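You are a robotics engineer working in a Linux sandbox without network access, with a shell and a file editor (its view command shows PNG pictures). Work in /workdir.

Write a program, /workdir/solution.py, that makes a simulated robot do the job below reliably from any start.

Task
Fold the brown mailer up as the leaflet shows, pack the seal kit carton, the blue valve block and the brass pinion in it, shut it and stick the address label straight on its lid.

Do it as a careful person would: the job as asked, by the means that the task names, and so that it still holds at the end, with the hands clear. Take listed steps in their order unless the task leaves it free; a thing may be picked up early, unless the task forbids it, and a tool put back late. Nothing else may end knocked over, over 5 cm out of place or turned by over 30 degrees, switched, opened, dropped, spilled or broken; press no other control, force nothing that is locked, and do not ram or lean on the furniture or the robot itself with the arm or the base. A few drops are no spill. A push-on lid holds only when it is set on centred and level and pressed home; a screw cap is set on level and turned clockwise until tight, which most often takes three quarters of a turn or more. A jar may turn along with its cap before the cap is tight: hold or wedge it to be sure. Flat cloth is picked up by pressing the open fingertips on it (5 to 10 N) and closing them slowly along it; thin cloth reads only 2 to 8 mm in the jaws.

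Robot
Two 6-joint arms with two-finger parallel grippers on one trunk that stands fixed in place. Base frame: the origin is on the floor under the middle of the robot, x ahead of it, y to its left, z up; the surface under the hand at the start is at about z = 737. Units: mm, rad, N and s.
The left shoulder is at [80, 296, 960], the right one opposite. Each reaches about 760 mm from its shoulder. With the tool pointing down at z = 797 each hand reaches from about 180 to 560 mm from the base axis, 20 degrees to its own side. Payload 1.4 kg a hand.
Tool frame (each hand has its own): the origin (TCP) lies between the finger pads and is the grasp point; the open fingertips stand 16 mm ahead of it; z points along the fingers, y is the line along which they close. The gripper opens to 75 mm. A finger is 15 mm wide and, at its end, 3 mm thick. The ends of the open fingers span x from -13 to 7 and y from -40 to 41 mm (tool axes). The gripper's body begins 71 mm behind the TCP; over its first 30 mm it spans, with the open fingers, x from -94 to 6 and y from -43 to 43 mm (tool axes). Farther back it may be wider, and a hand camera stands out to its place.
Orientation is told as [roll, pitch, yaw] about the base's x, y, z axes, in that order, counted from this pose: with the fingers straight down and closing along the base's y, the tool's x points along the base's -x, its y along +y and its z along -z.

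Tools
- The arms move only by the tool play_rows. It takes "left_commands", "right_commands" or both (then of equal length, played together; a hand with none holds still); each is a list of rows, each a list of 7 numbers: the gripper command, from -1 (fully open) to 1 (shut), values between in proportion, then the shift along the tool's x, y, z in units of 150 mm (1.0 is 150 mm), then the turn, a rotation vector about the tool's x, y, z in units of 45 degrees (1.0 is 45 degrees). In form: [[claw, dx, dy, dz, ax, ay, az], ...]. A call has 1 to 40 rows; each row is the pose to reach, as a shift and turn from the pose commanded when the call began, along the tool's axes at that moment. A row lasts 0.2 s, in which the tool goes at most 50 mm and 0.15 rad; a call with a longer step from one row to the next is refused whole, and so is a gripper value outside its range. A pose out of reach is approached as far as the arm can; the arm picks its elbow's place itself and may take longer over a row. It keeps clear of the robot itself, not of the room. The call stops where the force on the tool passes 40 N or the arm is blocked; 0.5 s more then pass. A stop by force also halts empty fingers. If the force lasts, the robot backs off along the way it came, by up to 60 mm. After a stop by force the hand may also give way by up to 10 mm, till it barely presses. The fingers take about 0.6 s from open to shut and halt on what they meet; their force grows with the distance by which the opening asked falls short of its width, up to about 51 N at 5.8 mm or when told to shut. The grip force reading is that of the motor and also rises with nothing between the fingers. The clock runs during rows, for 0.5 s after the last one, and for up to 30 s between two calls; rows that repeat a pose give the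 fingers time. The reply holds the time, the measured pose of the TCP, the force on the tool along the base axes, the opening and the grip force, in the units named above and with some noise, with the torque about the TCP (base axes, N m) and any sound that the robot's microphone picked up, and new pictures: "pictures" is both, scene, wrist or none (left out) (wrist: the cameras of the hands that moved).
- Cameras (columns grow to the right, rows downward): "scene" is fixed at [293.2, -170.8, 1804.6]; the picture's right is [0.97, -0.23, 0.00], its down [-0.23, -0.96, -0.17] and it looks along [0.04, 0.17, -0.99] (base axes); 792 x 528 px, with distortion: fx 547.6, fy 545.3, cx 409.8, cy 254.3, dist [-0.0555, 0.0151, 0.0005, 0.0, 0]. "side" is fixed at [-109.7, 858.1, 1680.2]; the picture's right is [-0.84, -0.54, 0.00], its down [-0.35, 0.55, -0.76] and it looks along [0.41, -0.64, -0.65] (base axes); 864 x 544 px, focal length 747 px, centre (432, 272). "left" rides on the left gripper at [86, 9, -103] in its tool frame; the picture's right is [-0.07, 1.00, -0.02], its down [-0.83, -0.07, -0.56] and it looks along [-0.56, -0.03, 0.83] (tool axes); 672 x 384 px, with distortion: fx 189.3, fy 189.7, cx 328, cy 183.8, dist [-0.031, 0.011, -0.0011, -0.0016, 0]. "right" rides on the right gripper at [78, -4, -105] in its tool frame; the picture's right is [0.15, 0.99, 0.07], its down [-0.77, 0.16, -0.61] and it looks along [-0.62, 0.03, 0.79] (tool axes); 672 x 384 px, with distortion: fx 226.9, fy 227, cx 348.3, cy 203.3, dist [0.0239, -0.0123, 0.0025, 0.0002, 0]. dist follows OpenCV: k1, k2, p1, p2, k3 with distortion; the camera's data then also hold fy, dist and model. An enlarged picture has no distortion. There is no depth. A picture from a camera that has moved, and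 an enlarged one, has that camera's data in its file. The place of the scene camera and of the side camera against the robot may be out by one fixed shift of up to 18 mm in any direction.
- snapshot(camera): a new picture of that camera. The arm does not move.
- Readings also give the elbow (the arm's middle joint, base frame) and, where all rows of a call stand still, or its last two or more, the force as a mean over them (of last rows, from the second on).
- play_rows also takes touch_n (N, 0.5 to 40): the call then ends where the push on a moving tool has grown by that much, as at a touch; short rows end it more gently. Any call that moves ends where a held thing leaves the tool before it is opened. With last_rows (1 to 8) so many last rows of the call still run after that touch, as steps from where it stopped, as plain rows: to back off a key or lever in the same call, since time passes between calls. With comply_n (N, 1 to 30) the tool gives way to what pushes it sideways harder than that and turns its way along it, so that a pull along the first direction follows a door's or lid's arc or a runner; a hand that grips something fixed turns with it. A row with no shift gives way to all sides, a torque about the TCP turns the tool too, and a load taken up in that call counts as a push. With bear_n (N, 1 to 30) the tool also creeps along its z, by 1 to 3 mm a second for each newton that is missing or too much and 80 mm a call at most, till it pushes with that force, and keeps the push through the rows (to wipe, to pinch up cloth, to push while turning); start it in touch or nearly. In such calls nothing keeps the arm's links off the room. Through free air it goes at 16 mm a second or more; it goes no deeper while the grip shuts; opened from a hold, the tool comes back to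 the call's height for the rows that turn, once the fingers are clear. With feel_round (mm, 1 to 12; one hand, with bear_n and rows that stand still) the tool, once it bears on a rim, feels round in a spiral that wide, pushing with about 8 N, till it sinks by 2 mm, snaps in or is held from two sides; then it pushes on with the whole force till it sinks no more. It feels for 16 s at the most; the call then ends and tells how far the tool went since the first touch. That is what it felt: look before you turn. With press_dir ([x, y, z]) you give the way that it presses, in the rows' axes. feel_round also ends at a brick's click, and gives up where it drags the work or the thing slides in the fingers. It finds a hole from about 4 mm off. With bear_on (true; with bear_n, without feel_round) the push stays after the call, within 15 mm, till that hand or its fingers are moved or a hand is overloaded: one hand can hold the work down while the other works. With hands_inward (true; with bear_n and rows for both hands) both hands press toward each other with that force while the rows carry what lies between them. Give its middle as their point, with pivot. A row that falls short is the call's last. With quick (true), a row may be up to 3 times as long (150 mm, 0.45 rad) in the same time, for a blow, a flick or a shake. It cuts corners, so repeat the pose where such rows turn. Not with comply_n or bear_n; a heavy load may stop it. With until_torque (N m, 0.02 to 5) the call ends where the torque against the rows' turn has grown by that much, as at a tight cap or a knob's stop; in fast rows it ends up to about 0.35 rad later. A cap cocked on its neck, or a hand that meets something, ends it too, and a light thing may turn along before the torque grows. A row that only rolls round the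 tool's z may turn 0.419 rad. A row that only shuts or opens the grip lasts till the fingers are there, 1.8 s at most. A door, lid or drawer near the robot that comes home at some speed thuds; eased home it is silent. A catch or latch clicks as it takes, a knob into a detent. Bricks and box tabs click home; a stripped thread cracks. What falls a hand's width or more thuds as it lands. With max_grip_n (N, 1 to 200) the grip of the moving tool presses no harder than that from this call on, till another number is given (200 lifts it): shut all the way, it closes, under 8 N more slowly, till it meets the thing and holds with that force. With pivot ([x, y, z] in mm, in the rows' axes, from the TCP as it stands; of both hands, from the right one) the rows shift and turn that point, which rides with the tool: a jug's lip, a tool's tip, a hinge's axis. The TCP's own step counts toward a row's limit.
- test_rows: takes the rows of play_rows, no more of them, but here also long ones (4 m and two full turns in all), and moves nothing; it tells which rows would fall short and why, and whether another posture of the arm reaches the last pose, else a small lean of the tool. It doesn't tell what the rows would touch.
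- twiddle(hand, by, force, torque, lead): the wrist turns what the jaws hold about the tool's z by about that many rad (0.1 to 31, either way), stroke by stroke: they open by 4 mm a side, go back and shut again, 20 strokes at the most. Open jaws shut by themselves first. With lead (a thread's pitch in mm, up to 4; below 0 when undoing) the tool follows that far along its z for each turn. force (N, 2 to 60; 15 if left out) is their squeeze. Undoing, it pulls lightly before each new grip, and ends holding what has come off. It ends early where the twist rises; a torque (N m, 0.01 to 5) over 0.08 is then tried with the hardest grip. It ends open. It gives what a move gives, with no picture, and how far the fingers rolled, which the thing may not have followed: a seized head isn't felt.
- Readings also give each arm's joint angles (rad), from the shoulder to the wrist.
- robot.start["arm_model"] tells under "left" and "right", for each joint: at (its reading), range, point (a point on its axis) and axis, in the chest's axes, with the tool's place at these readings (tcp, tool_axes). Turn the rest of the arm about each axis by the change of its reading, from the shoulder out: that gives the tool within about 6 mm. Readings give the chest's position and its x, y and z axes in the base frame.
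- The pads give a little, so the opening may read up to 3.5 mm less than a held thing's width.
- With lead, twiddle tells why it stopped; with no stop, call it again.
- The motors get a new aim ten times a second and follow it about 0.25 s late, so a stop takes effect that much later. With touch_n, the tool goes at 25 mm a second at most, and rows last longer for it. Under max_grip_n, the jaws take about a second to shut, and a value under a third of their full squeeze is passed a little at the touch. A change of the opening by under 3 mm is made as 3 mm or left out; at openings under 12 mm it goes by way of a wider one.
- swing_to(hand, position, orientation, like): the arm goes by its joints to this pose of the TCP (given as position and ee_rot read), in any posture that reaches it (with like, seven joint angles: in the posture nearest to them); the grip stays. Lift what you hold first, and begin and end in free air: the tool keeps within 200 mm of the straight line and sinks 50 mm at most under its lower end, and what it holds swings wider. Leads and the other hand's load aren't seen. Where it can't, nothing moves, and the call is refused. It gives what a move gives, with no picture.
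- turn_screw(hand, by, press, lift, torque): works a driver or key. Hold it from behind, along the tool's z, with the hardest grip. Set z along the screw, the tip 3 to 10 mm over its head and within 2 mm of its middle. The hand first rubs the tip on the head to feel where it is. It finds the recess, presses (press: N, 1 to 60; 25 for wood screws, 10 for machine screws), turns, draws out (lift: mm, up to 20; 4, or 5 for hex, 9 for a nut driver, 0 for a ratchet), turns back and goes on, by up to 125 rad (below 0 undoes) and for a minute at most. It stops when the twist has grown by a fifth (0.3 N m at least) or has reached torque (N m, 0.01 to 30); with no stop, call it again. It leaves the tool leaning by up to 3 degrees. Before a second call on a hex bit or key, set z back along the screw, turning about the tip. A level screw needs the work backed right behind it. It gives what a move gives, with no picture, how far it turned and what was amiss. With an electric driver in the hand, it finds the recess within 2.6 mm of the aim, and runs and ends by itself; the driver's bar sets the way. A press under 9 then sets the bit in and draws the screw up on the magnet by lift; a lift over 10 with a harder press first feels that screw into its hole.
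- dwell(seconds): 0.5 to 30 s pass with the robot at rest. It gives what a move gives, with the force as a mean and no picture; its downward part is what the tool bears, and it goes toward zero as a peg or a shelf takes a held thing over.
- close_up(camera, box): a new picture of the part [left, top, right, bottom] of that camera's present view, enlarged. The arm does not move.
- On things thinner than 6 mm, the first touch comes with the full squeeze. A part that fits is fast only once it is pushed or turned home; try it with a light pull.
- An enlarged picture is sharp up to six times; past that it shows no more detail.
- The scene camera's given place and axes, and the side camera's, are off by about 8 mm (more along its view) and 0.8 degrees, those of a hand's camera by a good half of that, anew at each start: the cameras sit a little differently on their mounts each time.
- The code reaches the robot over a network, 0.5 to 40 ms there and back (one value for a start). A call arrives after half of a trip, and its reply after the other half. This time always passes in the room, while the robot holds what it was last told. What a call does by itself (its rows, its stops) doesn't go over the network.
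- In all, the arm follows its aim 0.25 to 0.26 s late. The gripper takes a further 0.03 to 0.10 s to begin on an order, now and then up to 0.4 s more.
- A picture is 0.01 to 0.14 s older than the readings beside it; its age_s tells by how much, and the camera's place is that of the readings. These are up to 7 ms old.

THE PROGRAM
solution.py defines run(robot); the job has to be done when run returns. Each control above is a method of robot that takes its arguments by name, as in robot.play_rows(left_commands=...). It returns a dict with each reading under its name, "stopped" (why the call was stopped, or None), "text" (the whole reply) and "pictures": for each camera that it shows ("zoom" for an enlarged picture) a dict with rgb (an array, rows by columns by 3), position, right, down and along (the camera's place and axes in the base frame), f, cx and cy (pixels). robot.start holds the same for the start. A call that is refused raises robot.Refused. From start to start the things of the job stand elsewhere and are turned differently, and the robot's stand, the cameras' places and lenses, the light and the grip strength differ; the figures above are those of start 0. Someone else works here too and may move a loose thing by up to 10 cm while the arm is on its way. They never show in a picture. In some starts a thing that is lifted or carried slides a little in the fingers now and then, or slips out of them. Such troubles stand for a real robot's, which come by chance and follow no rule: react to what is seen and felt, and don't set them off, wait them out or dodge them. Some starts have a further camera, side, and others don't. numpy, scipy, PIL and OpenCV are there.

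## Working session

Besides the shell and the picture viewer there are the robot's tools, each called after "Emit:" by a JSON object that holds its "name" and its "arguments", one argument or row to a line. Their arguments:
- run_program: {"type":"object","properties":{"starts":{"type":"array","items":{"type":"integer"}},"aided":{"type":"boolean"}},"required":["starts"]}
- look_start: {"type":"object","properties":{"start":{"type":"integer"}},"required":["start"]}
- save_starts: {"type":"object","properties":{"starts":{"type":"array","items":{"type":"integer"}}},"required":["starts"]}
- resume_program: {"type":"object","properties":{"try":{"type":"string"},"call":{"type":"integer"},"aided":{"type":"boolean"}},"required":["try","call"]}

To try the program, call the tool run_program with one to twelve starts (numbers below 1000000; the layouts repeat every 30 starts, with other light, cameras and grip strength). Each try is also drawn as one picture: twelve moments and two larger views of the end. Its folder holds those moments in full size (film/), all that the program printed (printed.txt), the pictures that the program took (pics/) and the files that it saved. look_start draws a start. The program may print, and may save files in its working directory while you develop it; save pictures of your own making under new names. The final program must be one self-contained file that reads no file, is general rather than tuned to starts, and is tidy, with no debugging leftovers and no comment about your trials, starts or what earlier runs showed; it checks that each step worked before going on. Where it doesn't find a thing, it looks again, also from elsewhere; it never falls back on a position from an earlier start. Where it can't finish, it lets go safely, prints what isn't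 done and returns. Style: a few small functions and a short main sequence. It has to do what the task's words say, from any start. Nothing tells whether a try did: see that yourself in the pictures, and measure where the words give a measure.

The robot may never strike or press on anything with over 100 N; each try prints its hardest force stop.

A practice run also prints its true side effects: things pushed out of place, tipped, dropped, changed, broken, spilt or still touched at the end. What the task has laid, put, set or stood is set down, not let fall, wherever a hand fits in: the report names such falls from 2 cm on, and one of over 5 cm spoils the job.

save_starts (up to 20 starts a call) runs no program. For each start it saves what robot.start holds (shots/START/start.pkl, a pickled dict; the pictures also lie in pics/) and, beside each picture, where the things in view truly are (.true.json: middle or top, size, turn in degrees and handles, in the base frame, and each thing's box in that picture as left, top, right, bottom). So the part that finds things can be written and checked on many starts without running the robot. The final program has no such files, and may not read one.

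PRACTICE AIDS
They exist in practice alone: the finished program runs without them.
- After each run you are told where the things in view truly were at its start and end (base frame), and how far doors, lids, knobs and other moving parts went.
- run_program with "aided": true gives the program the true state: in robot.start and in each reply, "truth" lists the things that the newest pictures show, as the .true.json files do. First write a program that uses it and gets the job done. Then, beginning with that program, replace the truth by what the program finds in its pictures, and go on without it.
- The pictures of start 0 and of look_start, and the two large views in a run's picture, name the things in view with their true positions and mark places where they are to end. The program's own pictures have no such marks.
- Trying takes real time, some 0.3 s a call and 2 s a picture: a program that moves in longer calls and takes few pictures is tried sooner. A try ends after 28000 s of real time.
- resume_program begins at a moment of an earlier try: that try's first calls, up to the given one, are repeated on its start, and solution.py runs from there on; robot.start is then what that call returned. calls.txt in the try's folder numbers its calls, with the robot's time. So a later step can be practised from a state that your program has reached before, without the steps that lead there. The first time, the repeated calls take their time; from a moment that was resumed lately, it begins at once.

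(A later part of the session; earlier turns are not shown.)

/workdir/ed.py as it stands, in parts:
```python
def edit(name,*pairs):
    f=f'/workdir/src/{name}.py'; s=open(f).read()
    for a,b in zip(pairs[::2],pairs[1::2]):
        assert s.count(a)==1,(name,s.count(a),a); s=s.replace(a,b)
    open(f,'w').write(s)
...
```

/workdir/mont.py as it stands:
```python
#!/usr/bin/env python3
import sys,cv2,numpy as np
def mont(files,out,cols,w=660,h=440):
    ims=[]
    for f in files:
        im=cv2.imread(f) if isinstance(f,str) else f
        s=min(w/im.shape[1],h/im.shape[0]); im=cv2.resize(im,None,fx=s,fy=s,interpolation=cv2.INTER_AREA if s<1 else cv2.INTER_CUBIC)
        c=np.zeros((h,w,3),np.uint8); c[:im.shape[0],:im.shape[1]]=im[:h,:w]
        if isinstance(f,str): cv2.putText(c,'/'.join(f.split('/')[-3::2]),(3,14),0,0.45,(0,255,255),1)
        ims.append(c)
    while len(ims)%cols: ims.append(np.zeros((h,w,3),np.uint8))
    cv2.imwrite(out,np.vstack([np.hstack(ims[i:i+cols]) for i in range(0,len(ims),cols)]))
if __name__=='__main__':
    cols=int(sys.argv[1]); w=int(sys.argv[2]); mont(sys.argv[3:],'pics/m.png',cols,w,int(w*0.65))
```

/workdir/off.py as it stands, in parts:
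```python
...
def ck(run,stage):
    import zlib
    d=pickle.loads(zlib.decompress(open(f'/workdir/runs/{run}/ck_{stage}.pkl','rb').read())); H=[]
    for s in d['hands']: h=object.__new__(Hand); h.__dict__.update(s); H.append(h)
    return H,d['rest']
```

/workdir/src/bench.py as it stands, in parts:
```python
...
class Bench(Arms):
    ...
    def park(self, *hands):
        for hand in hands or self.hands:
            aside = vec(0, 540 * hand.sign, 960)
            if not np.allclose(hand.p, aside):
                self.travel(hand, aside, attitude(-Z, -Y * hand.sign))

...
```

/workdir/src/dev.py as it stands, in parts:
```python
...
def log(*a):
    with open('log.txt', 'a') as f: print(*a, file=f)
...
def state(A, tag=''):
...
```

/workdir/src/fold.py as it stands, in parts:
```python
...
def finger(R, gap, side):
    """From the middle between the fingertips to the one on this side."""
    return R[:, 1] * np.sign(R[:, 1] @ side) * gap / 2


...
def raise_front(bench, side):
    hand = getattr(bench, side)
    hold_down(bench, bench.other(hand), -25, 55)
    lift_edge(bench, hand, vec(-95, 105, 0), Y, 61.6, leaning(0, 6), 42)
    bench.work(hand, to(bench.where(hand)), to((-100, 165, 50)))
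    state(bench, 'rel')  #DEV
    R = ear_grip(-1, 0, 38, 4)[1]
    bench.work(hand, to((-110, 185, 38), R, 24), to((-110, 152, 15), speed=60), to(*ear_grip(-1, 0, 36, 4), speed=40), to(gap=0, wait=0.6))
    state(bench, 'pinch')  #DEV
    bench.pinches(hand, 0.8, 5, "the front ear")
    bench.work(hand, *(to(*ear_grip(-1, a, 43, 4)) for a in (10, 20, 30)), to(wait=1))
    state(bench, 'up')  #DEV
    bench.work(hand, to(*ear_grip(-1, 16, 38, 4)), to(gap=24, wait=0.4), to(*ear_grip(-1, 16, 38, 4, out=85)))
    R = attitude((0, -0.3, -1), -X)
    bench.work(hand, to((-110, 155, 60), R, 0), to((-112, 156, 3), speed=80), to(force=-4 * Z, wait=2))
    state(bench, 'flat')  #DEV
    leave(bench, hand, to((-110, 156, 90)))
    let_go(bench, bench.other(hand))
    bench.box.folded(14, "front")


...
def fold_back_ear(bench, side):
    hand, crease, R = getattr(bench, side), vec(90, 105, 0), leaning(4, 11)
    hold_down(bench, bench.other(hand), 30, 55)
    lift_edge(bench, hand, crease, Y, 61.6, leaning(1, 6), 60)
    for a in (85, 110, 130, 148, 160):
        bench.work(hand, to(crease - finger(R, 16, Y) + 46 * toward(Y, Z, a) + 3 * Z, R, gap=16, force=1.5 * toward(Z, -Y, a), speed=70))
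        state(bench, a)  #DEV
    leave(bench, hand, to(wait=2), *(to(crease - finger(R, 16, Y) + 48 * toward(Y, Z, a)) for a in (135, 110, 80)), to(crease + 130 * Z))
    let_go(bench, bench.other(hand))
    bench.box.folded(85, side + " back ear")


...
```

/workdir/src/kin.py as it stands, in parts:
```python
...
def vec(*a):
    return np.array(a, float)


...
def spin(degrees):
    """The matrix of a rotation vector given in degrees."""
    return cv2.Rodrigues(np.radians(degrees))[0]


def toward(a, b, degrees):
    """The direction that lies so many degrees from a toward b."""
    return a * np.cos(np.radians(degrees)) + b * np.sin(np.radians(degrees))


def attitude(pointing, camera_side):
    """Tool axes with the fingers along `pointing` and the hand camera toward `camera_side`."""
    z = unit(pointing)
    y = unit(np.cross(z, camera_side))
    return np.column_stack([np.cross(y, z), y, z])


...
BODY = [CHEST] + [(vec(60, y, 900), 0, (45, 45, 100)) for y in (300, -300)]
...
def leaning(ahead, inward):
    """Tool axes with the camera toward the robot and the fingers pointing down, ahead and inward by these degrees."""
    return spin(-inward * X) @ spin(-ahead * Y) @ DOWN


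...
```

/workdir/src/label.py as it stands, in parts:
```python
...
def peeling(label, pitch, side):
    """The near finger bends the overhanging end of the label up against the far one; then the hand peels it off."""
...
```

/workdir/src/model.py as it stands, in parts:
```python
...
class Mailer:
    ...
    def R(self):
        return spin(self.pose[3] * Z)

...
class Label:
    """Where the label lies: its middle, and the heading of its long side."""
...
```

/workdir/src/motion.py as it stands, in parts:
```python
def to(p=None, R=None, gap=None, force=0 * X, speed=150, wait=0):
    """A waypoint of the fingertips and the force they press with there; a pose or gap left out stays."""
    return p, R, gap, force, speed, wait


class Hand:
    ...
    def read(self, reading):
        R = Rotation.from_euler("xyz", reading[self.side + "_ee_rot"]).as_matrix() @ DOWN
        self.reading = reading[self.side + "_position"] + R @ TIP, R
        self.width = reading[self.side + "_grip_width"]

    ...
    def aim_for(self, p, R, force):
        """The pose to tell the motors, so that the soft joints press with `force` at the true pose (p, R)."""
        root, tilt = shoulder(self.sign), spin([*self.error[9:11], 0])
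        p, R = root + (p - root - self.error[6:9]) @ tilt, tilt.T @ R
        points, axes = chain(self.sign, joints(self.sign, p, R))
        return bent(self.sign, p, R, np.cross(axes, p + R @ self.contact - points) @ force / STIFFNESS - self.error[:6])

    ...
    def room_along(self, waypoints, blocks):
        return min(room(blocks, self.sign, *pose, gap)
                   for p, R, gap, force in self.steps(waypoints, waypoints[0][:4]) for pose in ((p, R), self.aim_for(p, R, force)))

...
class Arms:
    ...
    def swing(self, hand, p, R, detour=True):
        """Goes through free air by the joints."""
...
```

View /workdir/pics/m.png

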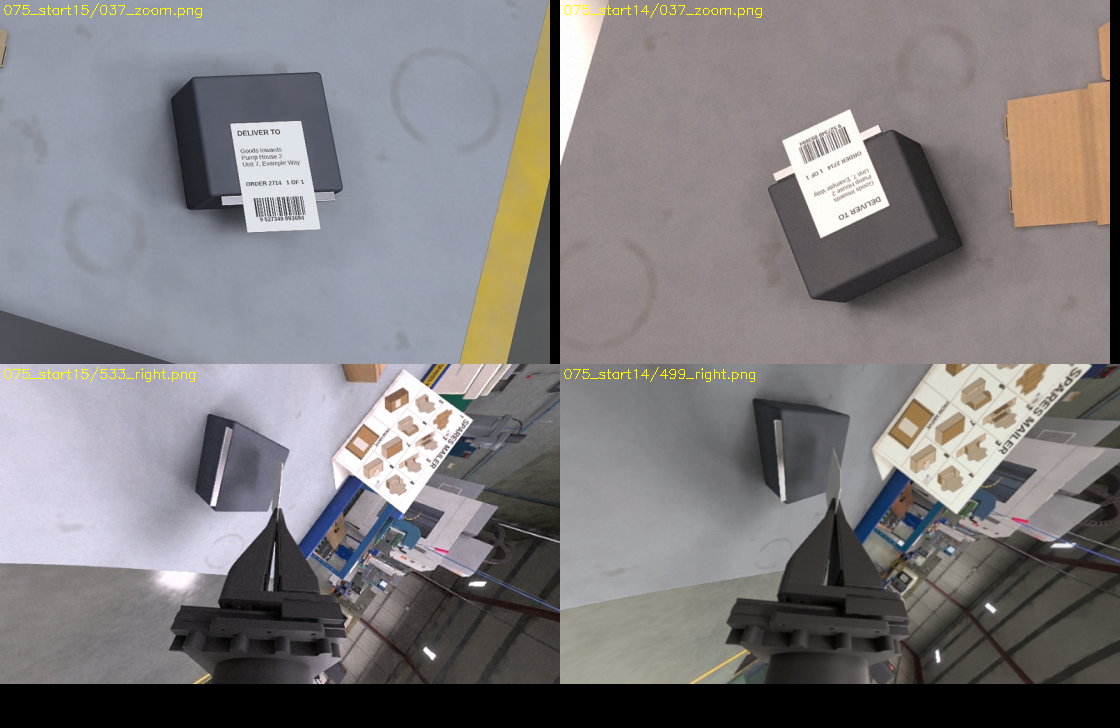

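```bash
cd /workdir && ./lg 075_start68 bearR rollL 150 | grep -v 'stray'; for d in runs/07[345]*; do echo -n "${d#runs/}: "; sed -n '/^== rollL/,/^\[pinch/p' $d/log.txt | grep ' loc' | head -1 | sed 's/.*\] //' ; done | grep F= | sed 's/.*_start//' | paste - - 
```

```text
#### 075_start68
== bearR call 273
 loc k19 0.91 [399. 183. 13.] err [0.2 0.4 0.1] F=84 LFE=85 RFE=85
[wall] 446 r=(-70,-61,49 e -2,1,-3 w3 F0.0,0.2,-1.1 N2)
[shift] 450 r=(-69,-59,49 e -6,-1,-7 w3 F-0.6,1.0,-2.4 N5) box=352,203,741,-20,0
 loc k20 0.89 [362. 200. -20.] err [0.8 0. 0.5] F=83 LFE=85 RFE=85
[hold] 459 l=(30,58,4 e 0,-3,-1 w59 F0.5,-0.2,-19.1 N20) r=(-43,-228,160 e -0,-2,0 w30 F0.1,-0.2,0.5 N3)
[edge] 465 l=(31,55,5 e -1,-0,-2 w59 F0.4,-4.3,-19.1 N17) r=(90,-127,4 e -0,-5,-2 w70 F0.1,5.6,-2.8 N16)
[lift] 467 r=(79,-112,48 e 11,13,5 w70 F0.5,5.7,-3.7 N11) RBE=44
[85] 468 l=(30,57,4 e -0,-2,-1 w59 F0.6,-1.1,-19.0 N20) r=(90,-95,65 e -0,-6,-15 w16 F0.2,2.1,-3.8 N7) RBE=90
[110] 469 r=(88,-68,60 e 2,-14,-12 w16 F0.2,0.2,-2.4 N13) RBE=118
[130] 470 r=(87,-63,44 e 3,-5,-4 w16 F0.3,0,-1.3 N2) RBE=134
[148] 471 r=(87,-56,31 e 3,-2,-2 w16 F0.2,-0.4,-1.2 N11) RBE=152
[160] 472 r=(86,-53,20 e 4,-1,0 w16 F0.5,0.5,-1.5 N8) RBE=167
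NOTE 7 23 left hand : row 7 (row 7: joint 6 at its end (1 is at the shoulder); short by 26.0 mm and 0.0 rad)
NOTE leave a pose was out of reach
NOTE 9 9 left hand : row 9 (row 9: joint 6 at its end (1 is at the shoulder); short by 8.0 mm and 0.0 rad)
NOTE 2 3 left hand : row 2 (row 2: joint 6 at its end (1 is at the shoulder); short by 12.0 mm and 0.017 rad)
 loc k21 0.88 [362. 201. -19.] err [0.1 -0.4 0.7] F=83 LFE=86 RFE=85 RBE=87
== bearL call 300
 loc k22 0.90 [362. 201. -19.] err [0.1 -0.4 0.7] F=83 LFE=86 RFE=85 RBE=87
[wall] 490 r=(-72,-60,47 e -0,0,-1 w2 F-0.3,0,-0.2 N1) box=350,206,741,-20,0
[shift] 493 r=(-71,-59,47 e 2,0,-1 w2 F0,0.3,-0.6 N9) box=367,227,741,-15,0
 loc k23 0.91 [377. 224. -15.] err [0.5 -0.1 0. ] F=84 LFE=86 RFE=85 RBE=87
[hold] 503 r=(32,-62,1 e -2,7,2 w59 F-1.2,-1.0,-18.5 N19) RBE=90 RFE=86
[edge] 509 l=(92,127,5 e -2,5,-2 w70 F-0.5,-5.7,-3.6 N9) r=(30,-59,2 e -0,4,1 w59 F-0.9,3.0,-18.3 N20)
[lift] 510 l=(89,84,44 e 1,14,9 w70 F-0.2,-3.3,-1.1 N8) LBE=72
[85] 511 l=(88,95,46 e 2,6,4 w16 F0.4,-0.8,1.6 N2) r=(32,-61,1 e -2,6,2 w59 F-1.1,-0.1,-18.5 N18) LBE=94
[110] 512 l=(89,81,45 e 1,1,3 w16 F0.2,-1.1,0.6 N9) LBE=110
[130] 513 l=(89,69,38 e 1,-1,2 w16 F0.3,-1.2,-0.5 N4) LBE=127
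[148] 515 l=(89,63,33 e 1,-5,-4 w17 F0.6,-1.7,-3.4 N5) LBE=136
[160] 515 l=(89,62,32 e 1,-8,-12 w18 F1.2,-1.7,-6.8 N7) LBE=138
 loc k24 0.92 [376. 224. -15.] err [0.4 -0.2 -0. ] F=84 LFE=86 LBE=80 RFE=85 RBE=87
== rollL call 323
63: F=85 LFE=85 LBE=86 RFE=85 RBE=84	64: F=84 LFE=85 LBE=85 RFE=85 RBE=82
65: F=84 LFE=85 LBE=83 RFE=85 RBE=85	66: F=81 LFE=85 LBE=84 RFE=85 RBE=86
67: F=84 LFE=85 LBE=84 RFE=85 RBE=85	69: F=83 LFE=85 LBE=82 RFE=85 RBE=79
70: F=85 LFE=86 LBE=79 RFE=86 RBE=82	84: F=84 LFE=85 LBE=87 RFE=85 RBE=85
66: F=81 LFE=85 LBE=85 RFE=85 RBE=85	69: F=84 LFE=85 LBE=83 RFE=85 RBE=79
70: F=85 LFE=86 LBE=82 RFE=86 RBE=82	71: F=83 LFE=85 LBE=87 RFE=85 RBE=85
72: F=80 LFE=85 LBE=87 RFE=85 RBE=85	73: F=84 LFE=85 LBE=86 RFE=85 RBE=81
76: F=74 LFE=88 LBE=86 RFE=84 RBE=85	14: F=85 LFE=89 LBE=86 RFE=88 RBE=86
15: F=84 LFE=85 LBE=87 RFE=85 RBE=86	17: F=81 LFE=85 LBE=85 RFE=85 RBE=87
61: F=83 LFE=85 LBE=87 RFE=85 RBE=87	62: F=84 LFE=85 LBE=85 RFE=85 RBE=87
66: F=81 LFE=85 LBE=87 RFE=85 RBE=85	67: F=83 LFE=85 LBE=86 RFE=85 RBE=85
68: F=84 LFE=86 LBE=80 RFE=85 RBE=87	69: F=83 LFE=85 LBE=87 RFE=85 RBE=86
70: F=84 LFE=87 LBE=86 RFE=86 RBE=87	76: F=84 LFE=88 LBE=87 RFE=87 RBE=86
81: F=83 LFE=85 LBE=88 RFE=85 RBE=87	
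```

```bash
cd /workdir && cat > rolls.py <<'EOF'
import re,glob,sys
for f in sorted(glob.glob(f'runs/{sys.argv[1]}*/log.txt')):
    st={};row=[];stage=''
    for l in open(f):
        if l.startswith('=='):
            if row: print(f[5:-8].replace('start',''),stage[-1],*row[:9])
            row=[];stage=l.split()[1]
        if l[0]!='[': continue
        st.update({k:int(v) for k,v in re.findall(r' ([A-Z]+)=(-?\d+)',l)})
        if stage in('rollL','rollR'):
            s=stage[-1]; tag=l[1:l.index(']')]; m=re.search(s.lower()+r'=\((-?\d+),(-?\d+),(-?\d+) e \S+ w(\d+) F\S+,\S+,(\S+) N(\d+)',l)
            g=lambda *k:'/'.join(str(st.get(s+x,0)) for x in k)
            if tag=='tip' and row: row.append('t'+g('OW','WT','IW'))
            elif tag=='tip': row.append(f"F{st['FW']}B{st['BW']}e{g('FE','BE')}")
            elif tag in('in','sq','22','28') and m: row.append(f"{tag}:{g('WT','IW')},z{m[3]}"+(f",w{m[4]}" if tag!='in' else '')+'*'*l.count('click'))
EOF
python3 rolls.py '07[45]'
```

```text
074_66 L F84B88e87/88 t24/11/10 in:99/62,z25 sq:75/106,z29,w9 22:84/96,z17,w10**
074_66 R F88B88e88/84 t24/12/12 in:100/60,z26 sq:74/106,z30,w9 22:81/100,z23,w9**
074_69 L F84B88e88/88 t24/12/11 in:98/62,z25 sq:70/110,z28,w9 22:83/98,z13,w9**
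074_69 R F88B88e77/86 t21/12/12 in:98/63,z26 sq:68/112,z30,w9 22:74/106,z24,w9 28:83/97,z8,w9**
074_70 L F85B89e85/87 t23/12/11 in:98/60,z28 sq:70/108,z31,w10 22:86/94,z13,w9**
074_70 R F88B89e81/87 t25/13/12 in:98/62,z25 sq:70/111,z29,w9 22:74/106,z22,w9 28:86/95,z9,w9**
074_71 L F84B89e88/88 t27/12/10 in:87/75,z23 sq:70/110,z26,w9 22:80/100,z15,w9**
074_71 R F88B89e85/90 t25/11/10 in:98/61,z27 sq:72/109,z29,w8 22:80/100,z24,w9**
074_72 L F84B88e88/88 t21/12/12 in:98/63,z26 sq:78/103,z29,w9 22:80/100,z22,w9**
074_72 R F88B88e87/84 t25/11/10 in:98/60,z28 sq:75/105,z30,w9 22:80/100,z26,w9**
074_73 L F83B88e86/88 t22/12/11 in:98/62,z26 sq:76/105,z30,w9 22:80/100,z23,w9**
074_73 R F87B88e86/81 t26/11/12 in:99/61,z27 sq:73/107,z30,w9 22:81/99,z21,w9**
075_14 L F84B90e88/87 t22/13/12 in:99/62,z27 sq:78/102,z30,w9 22:84/96,z15,w10**
075_14 R F88B90e89/90 t24/11/10 in:99/60,z28 sq:72/108,z29,w8 22:80/100,z25,w9**
075_15 L F84B88e88/88 t23/13/12 in:81/82,z26 sq:69/111,z28,w9 22:69/108,z16,w12 28:80/100,z13,w9**
075_15 R F87B88e88/84 t24/12/11 in:99/62,z26 sq:70/110,z29,w8 22:85/96,z13,w9**
075_17 L F84B89e88/88 t22/12/12 in:98/62,z26 sq:71/110,z29,w9 22:80/100,z22,w9**
075_17 R F87B89e90/90 t24/12/11 in:99/61,z28 sq:72/108,z31,w8 22:80/100,z24,w9**
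075_61 L F84B88e87/88 t24/11/11 in:92/68,z27 sq:70/110,z28,w9 22:80/100,z23,w9**
075_61 R F87B88e89/90 t26/11/11 in:99/62,z27 sq:72/108,z30,w8 22:82/98,z13,w9**
075_62 L F84B88e88/88 t25/12/12 in:89/74,z23 sq:73/107,z23,w9 22:80/100,z19,w9**
075_62 R F87B88e83/86 t24/12/11 in:99/61,z26 sq:74/106,z28,w9 22:90/90,z17,w9**
075_66 L F84B90e89/88 t25/11/12 in:99/62,z26 sq:77/103,z28,w9 22:88/92,z15,w11**
075_66 R F88B90e87/85 t24/13/14 in:99/61,z29 sq:77/103,z31,w9 22:80/100,z25,w9**
075_67 L F82B88e89/88 t24/11/10 in:78/86,z25 sq:74/107,z26,w9 22:74/105,z22,w9 28:77/103,z16,w9
075_69 L F83B88e90/88 t26/11/10 in:90/74,z26 sq:70/110,z29,w9 22:79/101,z16,w10 28:79/101,z14,w9
075_69 R F87B88e86/85 t26/11/10 in:99/60,z26 sq:77/104,z29,w9 22:80/100,z23,w9**
075_70 L F83B88e88/88 t25/11/10 in:99/62,z29 sq:76/104,z31,w9 22:81/100,z26,w9**
075_70 R F88B88e89/90 t26/11/10 in:98/61,z28 sq:72/108,z31,w9 22:81/100,z21,w9**
075_76 L F83B88e88/89 t26/11/10 in:74/89,z23 sq:68/112,z24,w9 22:71/109,z19,w9 28:80/100,z12,w10**
075_76 R F88B90e89/85 t25/12/12 in:99/59,z28 sq:71/109,z32,w8 22:71/109,z25,w9 28:82/99,z10,w9**
075_81 L F82B88e88/89 t22/14/14 in:95/66,z24 sq:69/111,z27,w8 22:69/107,z17,w12 28:91/90,z10,w9**
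```

```bash
cd /workdir && cat > bends.py <<'EOF'
import re,glob,sys
for f in sorted(glob.glob(f'runs/{sys.argv[1]}*/log.txt')):
    st={};row=[];stage='';z0=None;z=0
    for l in open(f):
        if l.startswith('=='):
            stage=l.split()[1]
        if l[:4]=='NOTE' and stage=='bend' and 'force' in l: row.append('STOP'); break
        if l[0]!='[': continue
        st.update({k:int(v) for k,v in re.findall(r' ([A-Z]+)=(-?\d+)',l)})
        m=re.search(r'box=\S+?,\S+?,(\d+)',l)
        if m: z0=z0 or int(m[1]); z=int(m[1])-z0
        tag=l[1:l.index(']')]; e=f"{st.get('FW',0)}({st.get('LFE',0)},{st.get('RFE',0)})"+'^'*z
        if stage=='front' and tag=='flat': row.append(re.findall(r' ([lr])=',l)[-1]+e)
        if stage=='front' and tag=='front done': row.append(e+' |')
        if stage=='bend' and tag in('95','110','125','140','152'): row.append(e)
        if tag=='bend done': row.append('| '+e)
    print(f[5:-8].replace('start',''),*row)
EOF
python3 bends.py '07[45]'
```

```text
074_61 r3(0,0) 8(0,8) | 103(0,8) 112(0,8) STOP
074_62
074_66 r3(0,0) 8(0,8) | 103(0,8) 112(0,8) 129(0,0) 136(-3,-2) 142(-13,-14) | 87(-19,-18)
074_67 l3(0,0) 8(8,0) | 102(8,0) 111(8,0) STOP
074_68 r4(0,0) 8(0,8) | 102(0,8) 110(0,8) 126(0,1) 135(0,-1) 138(-6,-6) | 84(-10,-4)
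074_69 r4(0,0) 8(0,8) | 102(0,8) 112(0,8) 126(0,1) 135(0,1) 138(-6,-6) | 84(-11,-5)
074_70 r4(0,0) 8(0,8) | 102(0,8) 114(0,8) 128(0,1) 136(-2,-2) 140(-11,-11) | 85(-13,-9)
074_71 l2(0,0) 8(8,0) | 101(8,0) 111(8,0) 126(1,0) 136(-1,-2) 140(-11,-10) | 86(-12,-14)
074_72 l1(0,0) 7(8,0) | 103(8,0) 115(8,0) 131(0,0) 138(-5,-6) 145(-21,-20) | 89(-29,-29)
074_73 r3(0,0) 8(0,8) | 102(0,8) 111(0,8) 127(0,1) 136(-2,-1) 140(-10,-10) | 85(-12,-8)
074_76 r3(0,0) 8(0,8) | 102(0,8) 108(0,8) 124(0,1) 135(0,1) 137(-4,-4) | 82(-8,-3)
074_81 l2(0,0) 7(8,0) | 102(8,0) 114(8,0) STOP
075_14 l2(0,0) 8(8,0) | 103(8,0) 115(8,0) 129(0,0) 137(-3,-4) 143(-17,-16) | 87(-21,-20)
075_15 l1(0,0) 7(8,0) | STOP
075_17 r3(0,0) 8(0,8) | 102(0,8) 114(0,8) 128(0,1) 137(-3,-3) 141(-12,-14) | 86(-16,-14)
075_61 r3(0,0) 8(0,8) | 102(0,8) 112(0,8) 128(0,1) 136(-3,-2) 141(-12,-14) | 86(-15,-12)
075_62 l2(0,0) 7(8,0) | 102(8,0) 113(8,0) 128(1,0) 137(-3,-4) 142(-14,-13) | 87(-19,-19)
075_66 l1(0,0) 7(8,0) | 102(8,0) 113(8,0) 129(0,0) 137(-4,-4) 143(-18,-16) | 87(-23,-23)
075_67 l2(0,0) 8(8,0) | 103(8,0) 114(8,0) 130(0,0) 136(-2,-2) 141(-13,-12) | 86(-13,-16)
075_68 r3(0,0) 8(0,12) | 94(0,12) 100(0,12) 110(0,12) 117(0,12)^^ STOP
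075_69 r3(0,0) 8(0,8) | 96(0,8) 109(0,8) 123(0,1) 134(0,1) 138(-5,-4) | 83(-9,-3)
075_70 r3(0,0) 8(0,10) | 101(0,10) 114(0,10)^^ 129(0,0) 136(-2,-2) 140(-10,-11) | 86(-16,-10)
075_76 r3(0,0) 8(0,8) | 102(0,8) 111(0,8) 128(0,1) 135(0,-1) 137(-5,-4) | 83(-8,-3)
075_81 l2(0,0) 7(8,0) | 102(8,0) 112(8,0) 129(1,0) 137(-2,-3) 141(-14,-12) | 86(-15,-17)
```

```bash
cd /workdir && cat ed.py && cat > /tmp/e.py <<'EOF'
exec(open('/workdir/ed.py').read())
edit('fold', "to(force=-4 * Z, wait=2))\n    state(bench, 'flat')", "to(force=-4 * Z, wait=14))\n    state(bench, 'flat')",
 "61.6, leaning(0, 6), 42)", "61.6, leaning(0, 6), 48)",
 "finger(R, 16, Y) + 46 * toward(Y, Z, a) + 3 * Z, R, gap=16", "finger(R, 28, Y) + 46 * toward(Y, Z, a) + 3 * Z, R, gap=28",
 "finger(R, 16, Y) + 48", "finger(R, 28, Y) + 48")
EOF
python3 /tmp/e.py && ./mk from=075_start68:front stop=earL
```

```text
def edit(name,*pairs):
    f=f'/workdir/src/{name}.py'; s=open(f).read()
    for a,b in zip(pairs[::2],pairs[1::2]):
        assert s.count(a)==1,(name,s.count(a),a); s=s.replace(a,b)
    open(f,'w').write(s)
def redef(name,*defs):
    """replace top-level functions/classes or methods by name"""
    import re
    f=f'/workdir/src/{name}.py'; s=open(f).read()
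    for d in defs:
        d=d.strip('\n'); ind=re.match(' *',d)[0]; head=re.match(r' *(def|class) \w+',d)[0]
        m=re.search('^'+head+r'[(:].*\n(('+ind+r' +.*)?\n)*',s,re.M); assert m,head
        tail=m[0][len(m[0].rstrip('\n')):]; s=s[:m.start()]+d+tail+s[m.end():]
    open(f,'w').write(s)
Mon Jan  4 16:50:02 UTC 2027
resume 075_start68 call 149
```

Emit:
{"name": "resume_program", "arguments": {
  "try": "075_start68",
  "call": 149,
  "aided": true
}}

```text
start 68: the program ran to its end; ended at 304 s after 40 calls; force stops 0; side effects: none; picture: runs/076_start68/film.png
truly, at the start (base frame, mm): brown mailer middle [347.0, 216.0, 741.0], turned -86.0 degrees; seal kit carton middle [601.0, 447.0, 747.0], turned 86.0 degrees; brown mailer inside top [351.0, 216.0, 742.0], turned -86.0 degrees; blue valve block middle [457.0, 568.0, 747.0], turned -110.0 degrees; brass pinion middle [258.0, 573.0, 747.0], turned 55.0 degrees; address label middle [633.0, -50.0, 814.0], turned -107.0 degrees; brown mailer left wall top middle [333.0, 400.0, 741.0], turned to 0.0 degrees (shut 90.0, open 0.0); brown mailer left inner wall middle [330.0, 439.0, 741.0], turned to 0.0 degrees (shut 90.0, open 0.0); brown mailer left outer wall middle [336.0, 360.0, 741.0], turned to 0.0 degrees (shut 90.0, open 0.0); brown mailer right front ear middle [255.0, 73.0, 741.0], turned to -0.0 degrees (shut 90.0, open 0.0); brown mailer right wall top middle [360.0, 31.0, 741.0], turned to 0.0 degrees (shut 90.0, open 0.0); brown mailer right inner wall middle [363.0, -8.0, 741.0], turned to 0.0 degrees (shut 90.0, open 0.0); brown mailer right outer wall middle [357.0, 71.0, 741.0], turned to -0.0 degrees (shut 90.0, open 0.0); brown mailer left front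 ear middle [235.0, 343.0, 741.0], turned to -0.0 degrees (shut 90.0, open 0.0); brown mailer left back ear middle [438.0, 358.0, 741.0], turned to 0.0 degrees (shut 90.0, open 0.0); brown mailer front wall middle [244.0, 208.0, 741.0], turned to 0.0 degrees (shut 90.0, open 0.0)
truly, at the end (base frame, mm): brown mailer middle [376.0, 191.0, 741.0], turned -80.0 degrees; seal kit carton middle [365.0, 581.0, 747.0], turned 41.0 degrees; brown mailer inside top [380.0, 192.0, 742.0], turned -80.0 degrees; blue valve block middle [457.0, 568.0, 747.0], turned -110.0 degrees; brass pinion middle [258.0, 573.0, 747.0], turned 55.0 degrees; address label middle [633.0, -50.0, 814.0], turned -107.0 degrees; brown mailer right front ear middle [328.0, 46.0, 776.0], turned to -2.1 degrees (shut 90.0, open 0.0); brown mailer left front ear middle [279.0, 311.0, 775.0], turned to -5.0 degrees (shut 90.0, open 0.0); brown mailer left inner wall middle [336.0, 412.0, 741.0], turned to 0.0 degrees (shut 90.0, open 0.0); brown mailer right inner wall middle [415.0, -29.0, 742.0], turned to 0.0 degrees (shut 90.0, open 0.0); brown mailer left wall top middle [343.0, 373.0, 741.0], turned to 0.1 degrees (shut 90.0, open 0.0); brown mailer right wall top middle [408.0, 9.0, 741.0], turned to 1.2 degrees (shut 90.0, open 0.0); brown mailer left outer wall middle [350.0, 334.0, 741.0], turned to 0.0 degrees (shut 90.0, open 0.0); brown mailer right outer wall middle [401.0, 49.0, 741.0], turned to 0.0 degrees (shut 90.0, open 0.0); brown mailer left back ear middle [452.0, 342.0, 741.0], turned to 0.5 degrees (shut 90.0, open 0.0); brown mailer right back ear middle [500.0, 76.0, 741.0], turned to 0.0 degrees (shut 90.0, open 0.0)
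truly, parts that move: brown mailer left wall top turns from 90 (shut) to 0 (open) degrees: 0 at the start, 0 to 0.1 on the way, 0.1 at the end; brown mailer left inner wall turns from 90 (shut) to 0 (open) degrees: 0 at the start, 0 to 0 on the way, 0 at the end; brown mailer left outer wall turns from 90 (shut) to 0 (open) degrees: 0 at the start, 0 to 0.4 on the way, 0 at the end; brown mailer right front ear turns from 90 (shut) to 0 (open) degrees: -0 at the start, -18.1 to 43.3 on the way, -2.1 at the end; brown mailer right wall top turns from 90 (shut) to 0 (open) degrees: 0 at the start, 0 to 1.2 on the way, 1.2 at the end; brown mailer right inner wall turns from 90 (shut) to 0 (open) degrees: 0 at the start, 0 to 0 on the way, 0 at the end; brown mailer right outer wall turns from 90 (shut) to 0 (open) degrees: -0 at the start, -0.5 to -0 on the way, 0 at the end; brown mailer left front ear turns from 90 (shut) to 0 (open) degrees: -0 at the start, -16.9 to -0 on the way, -5 at the end
```

```bash
cd /workdir && python3 bends.py 076; grep -E '^\[(lift|rel|flat|front done|hold|over)' runs/076_start68/log.txt | cut -c1-150
```

```text
076_68 r4(0,0) 8(0,7) | 97(0,7) 107(0,7) 120(0,2) 134(0,0) 136(-2,-2) | 82(-5,-2)
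[hold] 225 l=(-24,57,4 e -1,-2,-1 w60 F1.1,-0.6,-20.5 N18) r=(-499,-655,220 e 0,0,-1 w75 F-0.1,0.3,-0.8 N2) box=374,191,741,9,0
[lift] 233 r=(-97,-114,42 e 2,4,6 w70 F-0.0,6.1,-1.6 N6) RFE=41
[rel] 235 l=(-24,56,4 e -1,-1,-1 w60 F1.1,-0.5,-20.4 N19) r=(-101,-166,48 e 1,1,2 w70 F-0.0,0.3,0.7 N8) RFE=15
[flat] 263 r=(-112,-158,3 e -0,2,0 w0 F-0.4,0.2,-4.1 N4) FW=4 RFE=0
[front done] 270 l=(-42,227,157 e 1,2,3 w60 F-0.6,0.3,1.9 N4) r=(-40,-230,157 e 1,-0,3 w0 F-0.0,-0.5,1.0 N2) FW=8 RFE=7
[hold] 274 l=(24,-1,1 e 1,-4,2 w0 F0.4,-0.5,-18.5 N17)
[lift] 282 l=(22,-2,1 e 3,-3,2 w0 F-2.9,-0.3,-18.4 N18) r=(-82,-43,44 e 9,1,13 w50 F5.2,-1.3,-0.8 N7) FW=48
[over] 295 r=(-9,-45,35 e 2,-5,-11 w21 F1.2,0.8,-3.5 N5)
```

```bash
cd /workdir && cat > t.py <<'EOF'
exec(open('off.py').read())
L=pickle.load(open('labels.pkl','rb'))
H,rest=ck('075_start66','label'); h=H[1]
print(rest['label'])
lab=Label(*rest['label'][1]['pose'])
def skewed(path,k): return [(p,None if R is None else R@spin(k*Y),*r) for p,R,*r in path]
for side in -1,1:
  for pitch in 45,55,65,75,85:
    out=[]
    for k in -40,-20,0,20,40:
        path=skewed(peeling(lab,pitch,side),k)
        out.append('/'.join(f'{h.room_along(path,b):.0f}' for b in ([],BODY[:1],BODY[1:])))
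    print(side,pitch,*out,sep='\t')
print({n:tuple(np.round(np.array(l)[[0,1,3]]).astype(int).tolist()) for n,l in (L.items() if isinstance(L,dict) else enumerate(L))})
EOF
python3 t.py; grep -n "^4[5-9]" runs/075_start66/calls.txt | head -5 | cut -c1-200; sed -n '/^== label/,$p' runs/075_start66/log.txt | grep -E 'exc|loc' | cut -c1-150
```

```text
('@Label', {'pose': array([ 246.6, -405.8,  816.2,  -18.2]), 'camera_side': 1})
-1	45	-62/-62/-62	-57/-57/-57	-29/-29/-29	-7/-17/-13	12/-16/-17
-1	55	-60/-60/-60	-28/-28/-28	-5/-13/-15	-2/-13/-10	14/-12/-11
-1	65	-42/-42/-42	-10/-10/-10	2/-8/-4	5/-10/5	18/-8/3
-1	75	-29/-29/-29	-1/-7/-1	12/-4/9	14/-6/14	22/-4/17
-1	85	-20/-20/-20	4/-4/4	19/-1/18	20/-2/20	17/1/17
1	45	-51/-51/-51	-27/-27/-27	-4/-15/-4	14/-17/-18	19/-8/-1
1	55	-21/-21/-21	-5/-9/-15	2/-11/-1	17/-12/-5	18/-7/3
1	65	-5/-6/-5	2/-6/0	8/-7/7	21/-7/11	15/-5/9
1	75	2/-1/2	12/-2/6	17/-3/13	21/-4/16	11/-4/11
1	85	6/3/6	20/2/17	20/-0/20	14/-0/14	6/-2/6
{0: (0, 371, 6), 1: (1, 404, 4), 2: (2, 367, 29), 3: (3, 455, -1), 4: (4, 542, -50), 5: (5, 471, 12), 6: (6, 246, -18), 7: (6, 247, -18), 8: (7, 365, -24), 9: (8, 633, -17), 10: (9, 687, 45), 11: (10, 619, 17), 12: (11, 557, 4), 13: (12, 471, 5), 14: (13, 695, 40), 15: (14, 494, 38), 16: (15, 349, 19), 17: (16, 348, 27), 18: (17, 443, -11), 19: (18, 443, -42), 20: (19, 385, 19), 21: (20, 426, 2), 22: (21, 359, 6), 23: (22, 533, 2), 24: (23, 338, -37), 25: (24, 339, -6), 26: (25, 424, 1), 27: (26, 463, -24), 28: (27, 273, 4), 29: (28, 338, -13), 30: (29, 477, -39)}
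45:45 96.0 s snapshot
46:46 97.6 s play_rows
47:47 100.9 s play_rows
48:48 101.9 s play_rows
49:49 104.0 s play_rows
  loc k40 0.85 [461.  50.  12.] err [-0.9  0.7 -0.7]
[drag] 700 l=(-45,82,72 e 3,-5,3 w0 F-2.9,-0.5,-7.5 N9) r=(-22,-92,72 e 8,1,3 w0 F-1.9,-0.1,-7.9 N10) box=426,45,739,20,0 carton=-26,-46,12,7,0 block=
  loc k41 0.85 [432.  39.  20.] err [-1.   0.1 -0.3]
NOTE 9 17 stopped in row 9 (right hand): the arm was blocked (arm near the robot's body); the commanded pose is now the measured one
RETRY Failed("stopped in row 9 (right hand): the arm was blocked (arm near the robot's body); the commanded pose is now the measured one carry_out:156
[exc] 719 l=(-238,615,218 e 0,0,0 w14 F0.0,0.0,0.0 N1) r=(-341,-340,100 e 0,0,0 w70 F0.0,0.0,0.0 N2) L=91 TF=89
  loc k42 0.88 [432.  39.  20.] err [-1.   0.  -0.2]
[exc] 738 l=(-238,618,223 e -1,-1,-2 w28 F-0.3,-0.1,-1.6 N3) r=(-339,-342,93 e -0,-0,-52 w70 F33.6,-8.2,-85.4 N2)
  loc k43 0.88 [432.  39.  20.] err [-1.   0.  -0.3]
[exc] 756 l=(-239,616,220 e -1,-0,1 w42 F-0.1,0.2,0.3 N2) r=(-336,-343,91 e -6,1,-46 w70 F29.4,-6.8,-74.8 N1)
```

```bash
cd /workdir && ls runs/075_start66/pics | tail -n 12 | tr '\n' ' '; ./mont.py 2 560 runs/075_start66/pics/037_zoom.png runs/075_start66/pics/036_scene.png
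```

```text
512_zoom.json 512_zoom.png 519_zoom.json 519_zoom.png 520_scene.json 520_scene.png 521_zoom.json 521_zoom.png 522_scene.json 522_scene.png 530_zoom.json 530_zoom.png 
```

View /workdir/pics/m.png

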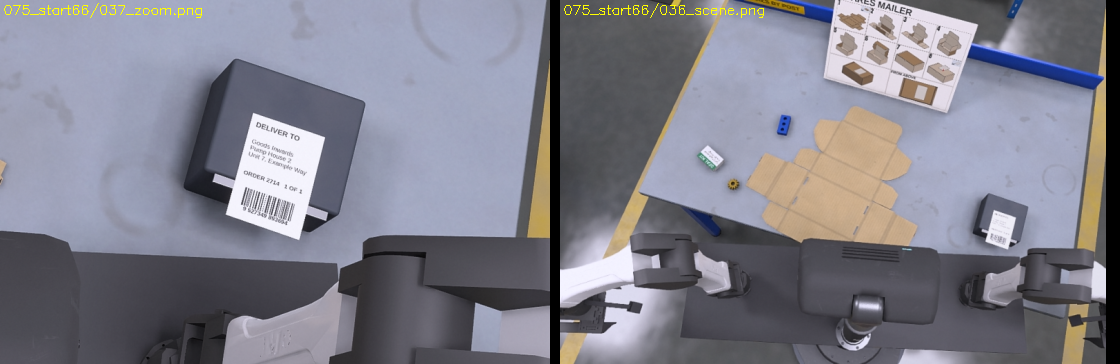

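```bash
cd /workdir && cat > exp/tr.py <<'EOF'
def probe(A):
    h = A.right; A.park(); h.order = lambda p, R, gap, force: h.aim_for(p, R, force)
    for side in -1, 1:
      A.swing(h, vec(280, -400, 930), attitude(-Z, side * Y))
      for pitch in 50, 58, 66, 73:
        out = []
        for k in -45, -30, -15, 0, 15, 30, 45:
            path = [(p, None if R is None else R @ spin(k * Y), *r) for p, R, *r in peeling(A.label, pitch, side)][:7]
            R = path[0][1]; rows = [h.row(vec(280, -400, 900), R, 50, 0 * X)] + [h.row(p, R, path[0][2] if g is None else g, 0 * X) for p, _, g, *_ in path]
            t = A.robot.test_rows(right_commands=rows)['text']
            m = re.findall(r'row (\d): (joint \d|the arm would meet)[^;]*; short by ([\d.]+)', t)
            out.append(','.join(f"{a}{'B' if b[0]=='t' else 'J'+b[-1]}:{float(c):.0f}" for a, b, c in m) or 'ok')
            if k == 0 and pitch == 50 and side == 1: log(t[:600])
        log(side, pitch, *out)
STAGES = [('label', probe)]
EOF
./mk exp/tr.py from=075_start66:label
```

```text
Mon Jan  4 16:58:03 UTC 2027
resume 075_start66 call 433
```

```bash
cd /workdir && ./mk exp/tr.py from=075_start66:setup as=label
```

```text
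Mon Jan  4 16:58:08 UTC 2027
resume 075_start66 call 38
```

Emit:
{"name": "resume_program", "arguments": {
  "try": "075_start66",
  "call": 38
}}

```text
start 66: the program ran to its end; ended at 39 s after 58 calls; force stops 0; side effects: none; picture: runs/077_start66/film.png
truly, at the start (base frame, mm): brown mailer middle [317.0, 80.0, 739.0], turned -114.0 degrees; seal kit carton middle [450.0, 458.0, 746.0], turned 51.0 degrees; brown mailer inside top [321.0, 78.0, 741.0], turned -114.0 degrees; blue valve block middle [573.0, 240.0, 746.0], turned 172.0 degrees; brass pinion middle [368.0, 377.0, 746.0], turned -91.0 degrees; address label middle [246.0, -403.0, 813.0], turned -108.0 degrees; brown mailer right outer wall middle [258.0, -52.0, 739.0], turned to -0.0 degrees (shut 90.0, open 0.0); brown mailer right wall top middle [241.0, -89.0, 739.0], turned to 0.0 degrees (shut 90.0, open 0.0); brown mailer right front ear middle [169.0, -1.0, 739.0], turned to -0.0 degrees (shut 90.0, open 0.0); brown mailer right back ear middle [354.0, -85.0, 739.0], turned to 0.0 degrees (shut 90.0, open 0.0); brown mailer right inner wall middle [225.0, -124.0, 739.0], turned to 0.0 degrees (shut 90.0, open 0.0); brown mailer front wall middle [224.0, 122.0, 739.0], turned to 0.0 degrees (shut 90.0, open 0.0); brown mailer back wall middle [411.0, 37.0, 739.0], turned to -0.0 degrees (shut 90.0, open 0.0); brown mailer left front ear middle [280.0, 245.0, 739.0], turned to -0.0 degrees (shut 90.0, open 0.0); brown mailer left outer wall middle [377.0, 212.0, 739.0], turned to 0.0 degrees (shut 90.0, open 0.0); brown mailer left wall top middle [393.0, 248.0, 739.0], turned to 0.0 degrees (shut 90.0, open 0.0)
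truly, at the end (base frame, mm): brown mailer middle [317.0, 80.0, 739.0], turned -114.0 degrees; seal kit carton middle [450.0, 458.0, 746.0], turned 51.0 degrees; brown mailer inside top [321.0, 78.0, 741.0], turned -114.0 degrees; blue valve block middle [573.0, 240.0, 746.0], turned 172.0 degrees; brass pinion middle [368.0, 377.0, 746.0], turned -91.0 degrees; address label middle [246.0, -403.0, 813.0], turned -108.0 degrees; label feeder middle [280.0, -414.0, 775.0], turned -108.0 degrees; brown mailer right inner wall middle [225.0, -124.0, 739.0], turned to 0.0 degrees (shut 90.0, open 0.0); brown mailer right wall top middle [241.0, -89.0, 739.0], turned to 0.0 degrees (shut 90.0, open 0.0); brown mailer right back ear middle [354.0, -85.0, 739.0], turned to 0.0 degrees (shut 90.0, open 0.0); brown mailer right lid wing middle [453.0, -118.0, 739.0], turned to 0.0 degrees (shut 90.0, open 0.0); brown mailer right outer wall middle [258.0, -52.0, 739.0], turned to -0.0 degrees (shut 90.0, open 0.0)
truly, parts that move: brown mailer right outer wall turns from 90 (shut) to 0 (open) degrees: -0 at the start, -0 to -0 on the way, -0 at the end; brown mailer right wall top turns from 90 (shut) to 0 (open) degrees: 0 at the start, 0 to 0 on the way, 0 at the end; brown mailer right front ear turns from 90 (shut) to 0 (open) degrees: -0 at the start, -0 to -0 on the way, -0 at the end; brown mailer right back ear turns from 90 (shut) to 0 (open) degrees: 0 at the start, 0 to 0 on the way, 0 at the end; brown mailer right inner wall turns from 90 (shut) to 0 (open) degrees: 0 at the start, 0 to 0 on the way, 0 at the end; brown mailer front wall turns from 90 (shut) to 0 (open) degrees: 0 at the start, 0 to 0 on the way, 0 at the end; brown mailer back wall turns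 from 90 (shut) to 0 (open) degrees: -0 at the start, -0 to -0 on the way, -0 at the end; brown mailer left front ear turns from 90 (shut) to 0 (open) degrees: -0 at the start, -0 to -0 on the way, -0 at the end
```

```bash
cd /workdir && cat runs/077_start66/log.txt | cut -c1-400
```

```text
== label call 38
-1 50 1J6:25 1J6:11 2J6:33 2B:20 2B:8 3B:64 2B:22
-1 58 1J6:23 1J6:6 2J6:18 2B:6 3B:52 3B:57 3B:60
-1 66 1J6:20 2J6:73 3B:33 3B:34 3B:38 3B:43 3B:48
-1 73 1J6:18 2J6:52 3B:15 3B:12 3B:12 3B:12 3B:14
right hand would fall short: row 3, 4, 5, 6, 7, 8 (row 3: the arm would meet the robot's body; short by 48.0 mm and 0.0 rad; no clear posture reaches the last pose from here)
1 50 1J6:5 2B:17 2B:7 3B:48 2B:4 2B:15 3B:61
1 58 1J6:4 3B:48 3B:39 3B:41 3B:44 3B:48 3B:55
1 66 1J6:3 3B:28 3B:28 3B:30 3B:34 3B:40 3B:49
1 73 2J6:52 3B:5 3B:8 3B:14 3B:22 3B:31 3B:43
[label done] 38 l=(-497,306,221 e 9,-18,-2 w75 F0.2,0.1,-0.0 N1) r=(158,-447,188 e 2,-1,0 w75 F0.1,-0.1,0.3 N3) box=317,80,739,-24,0
```

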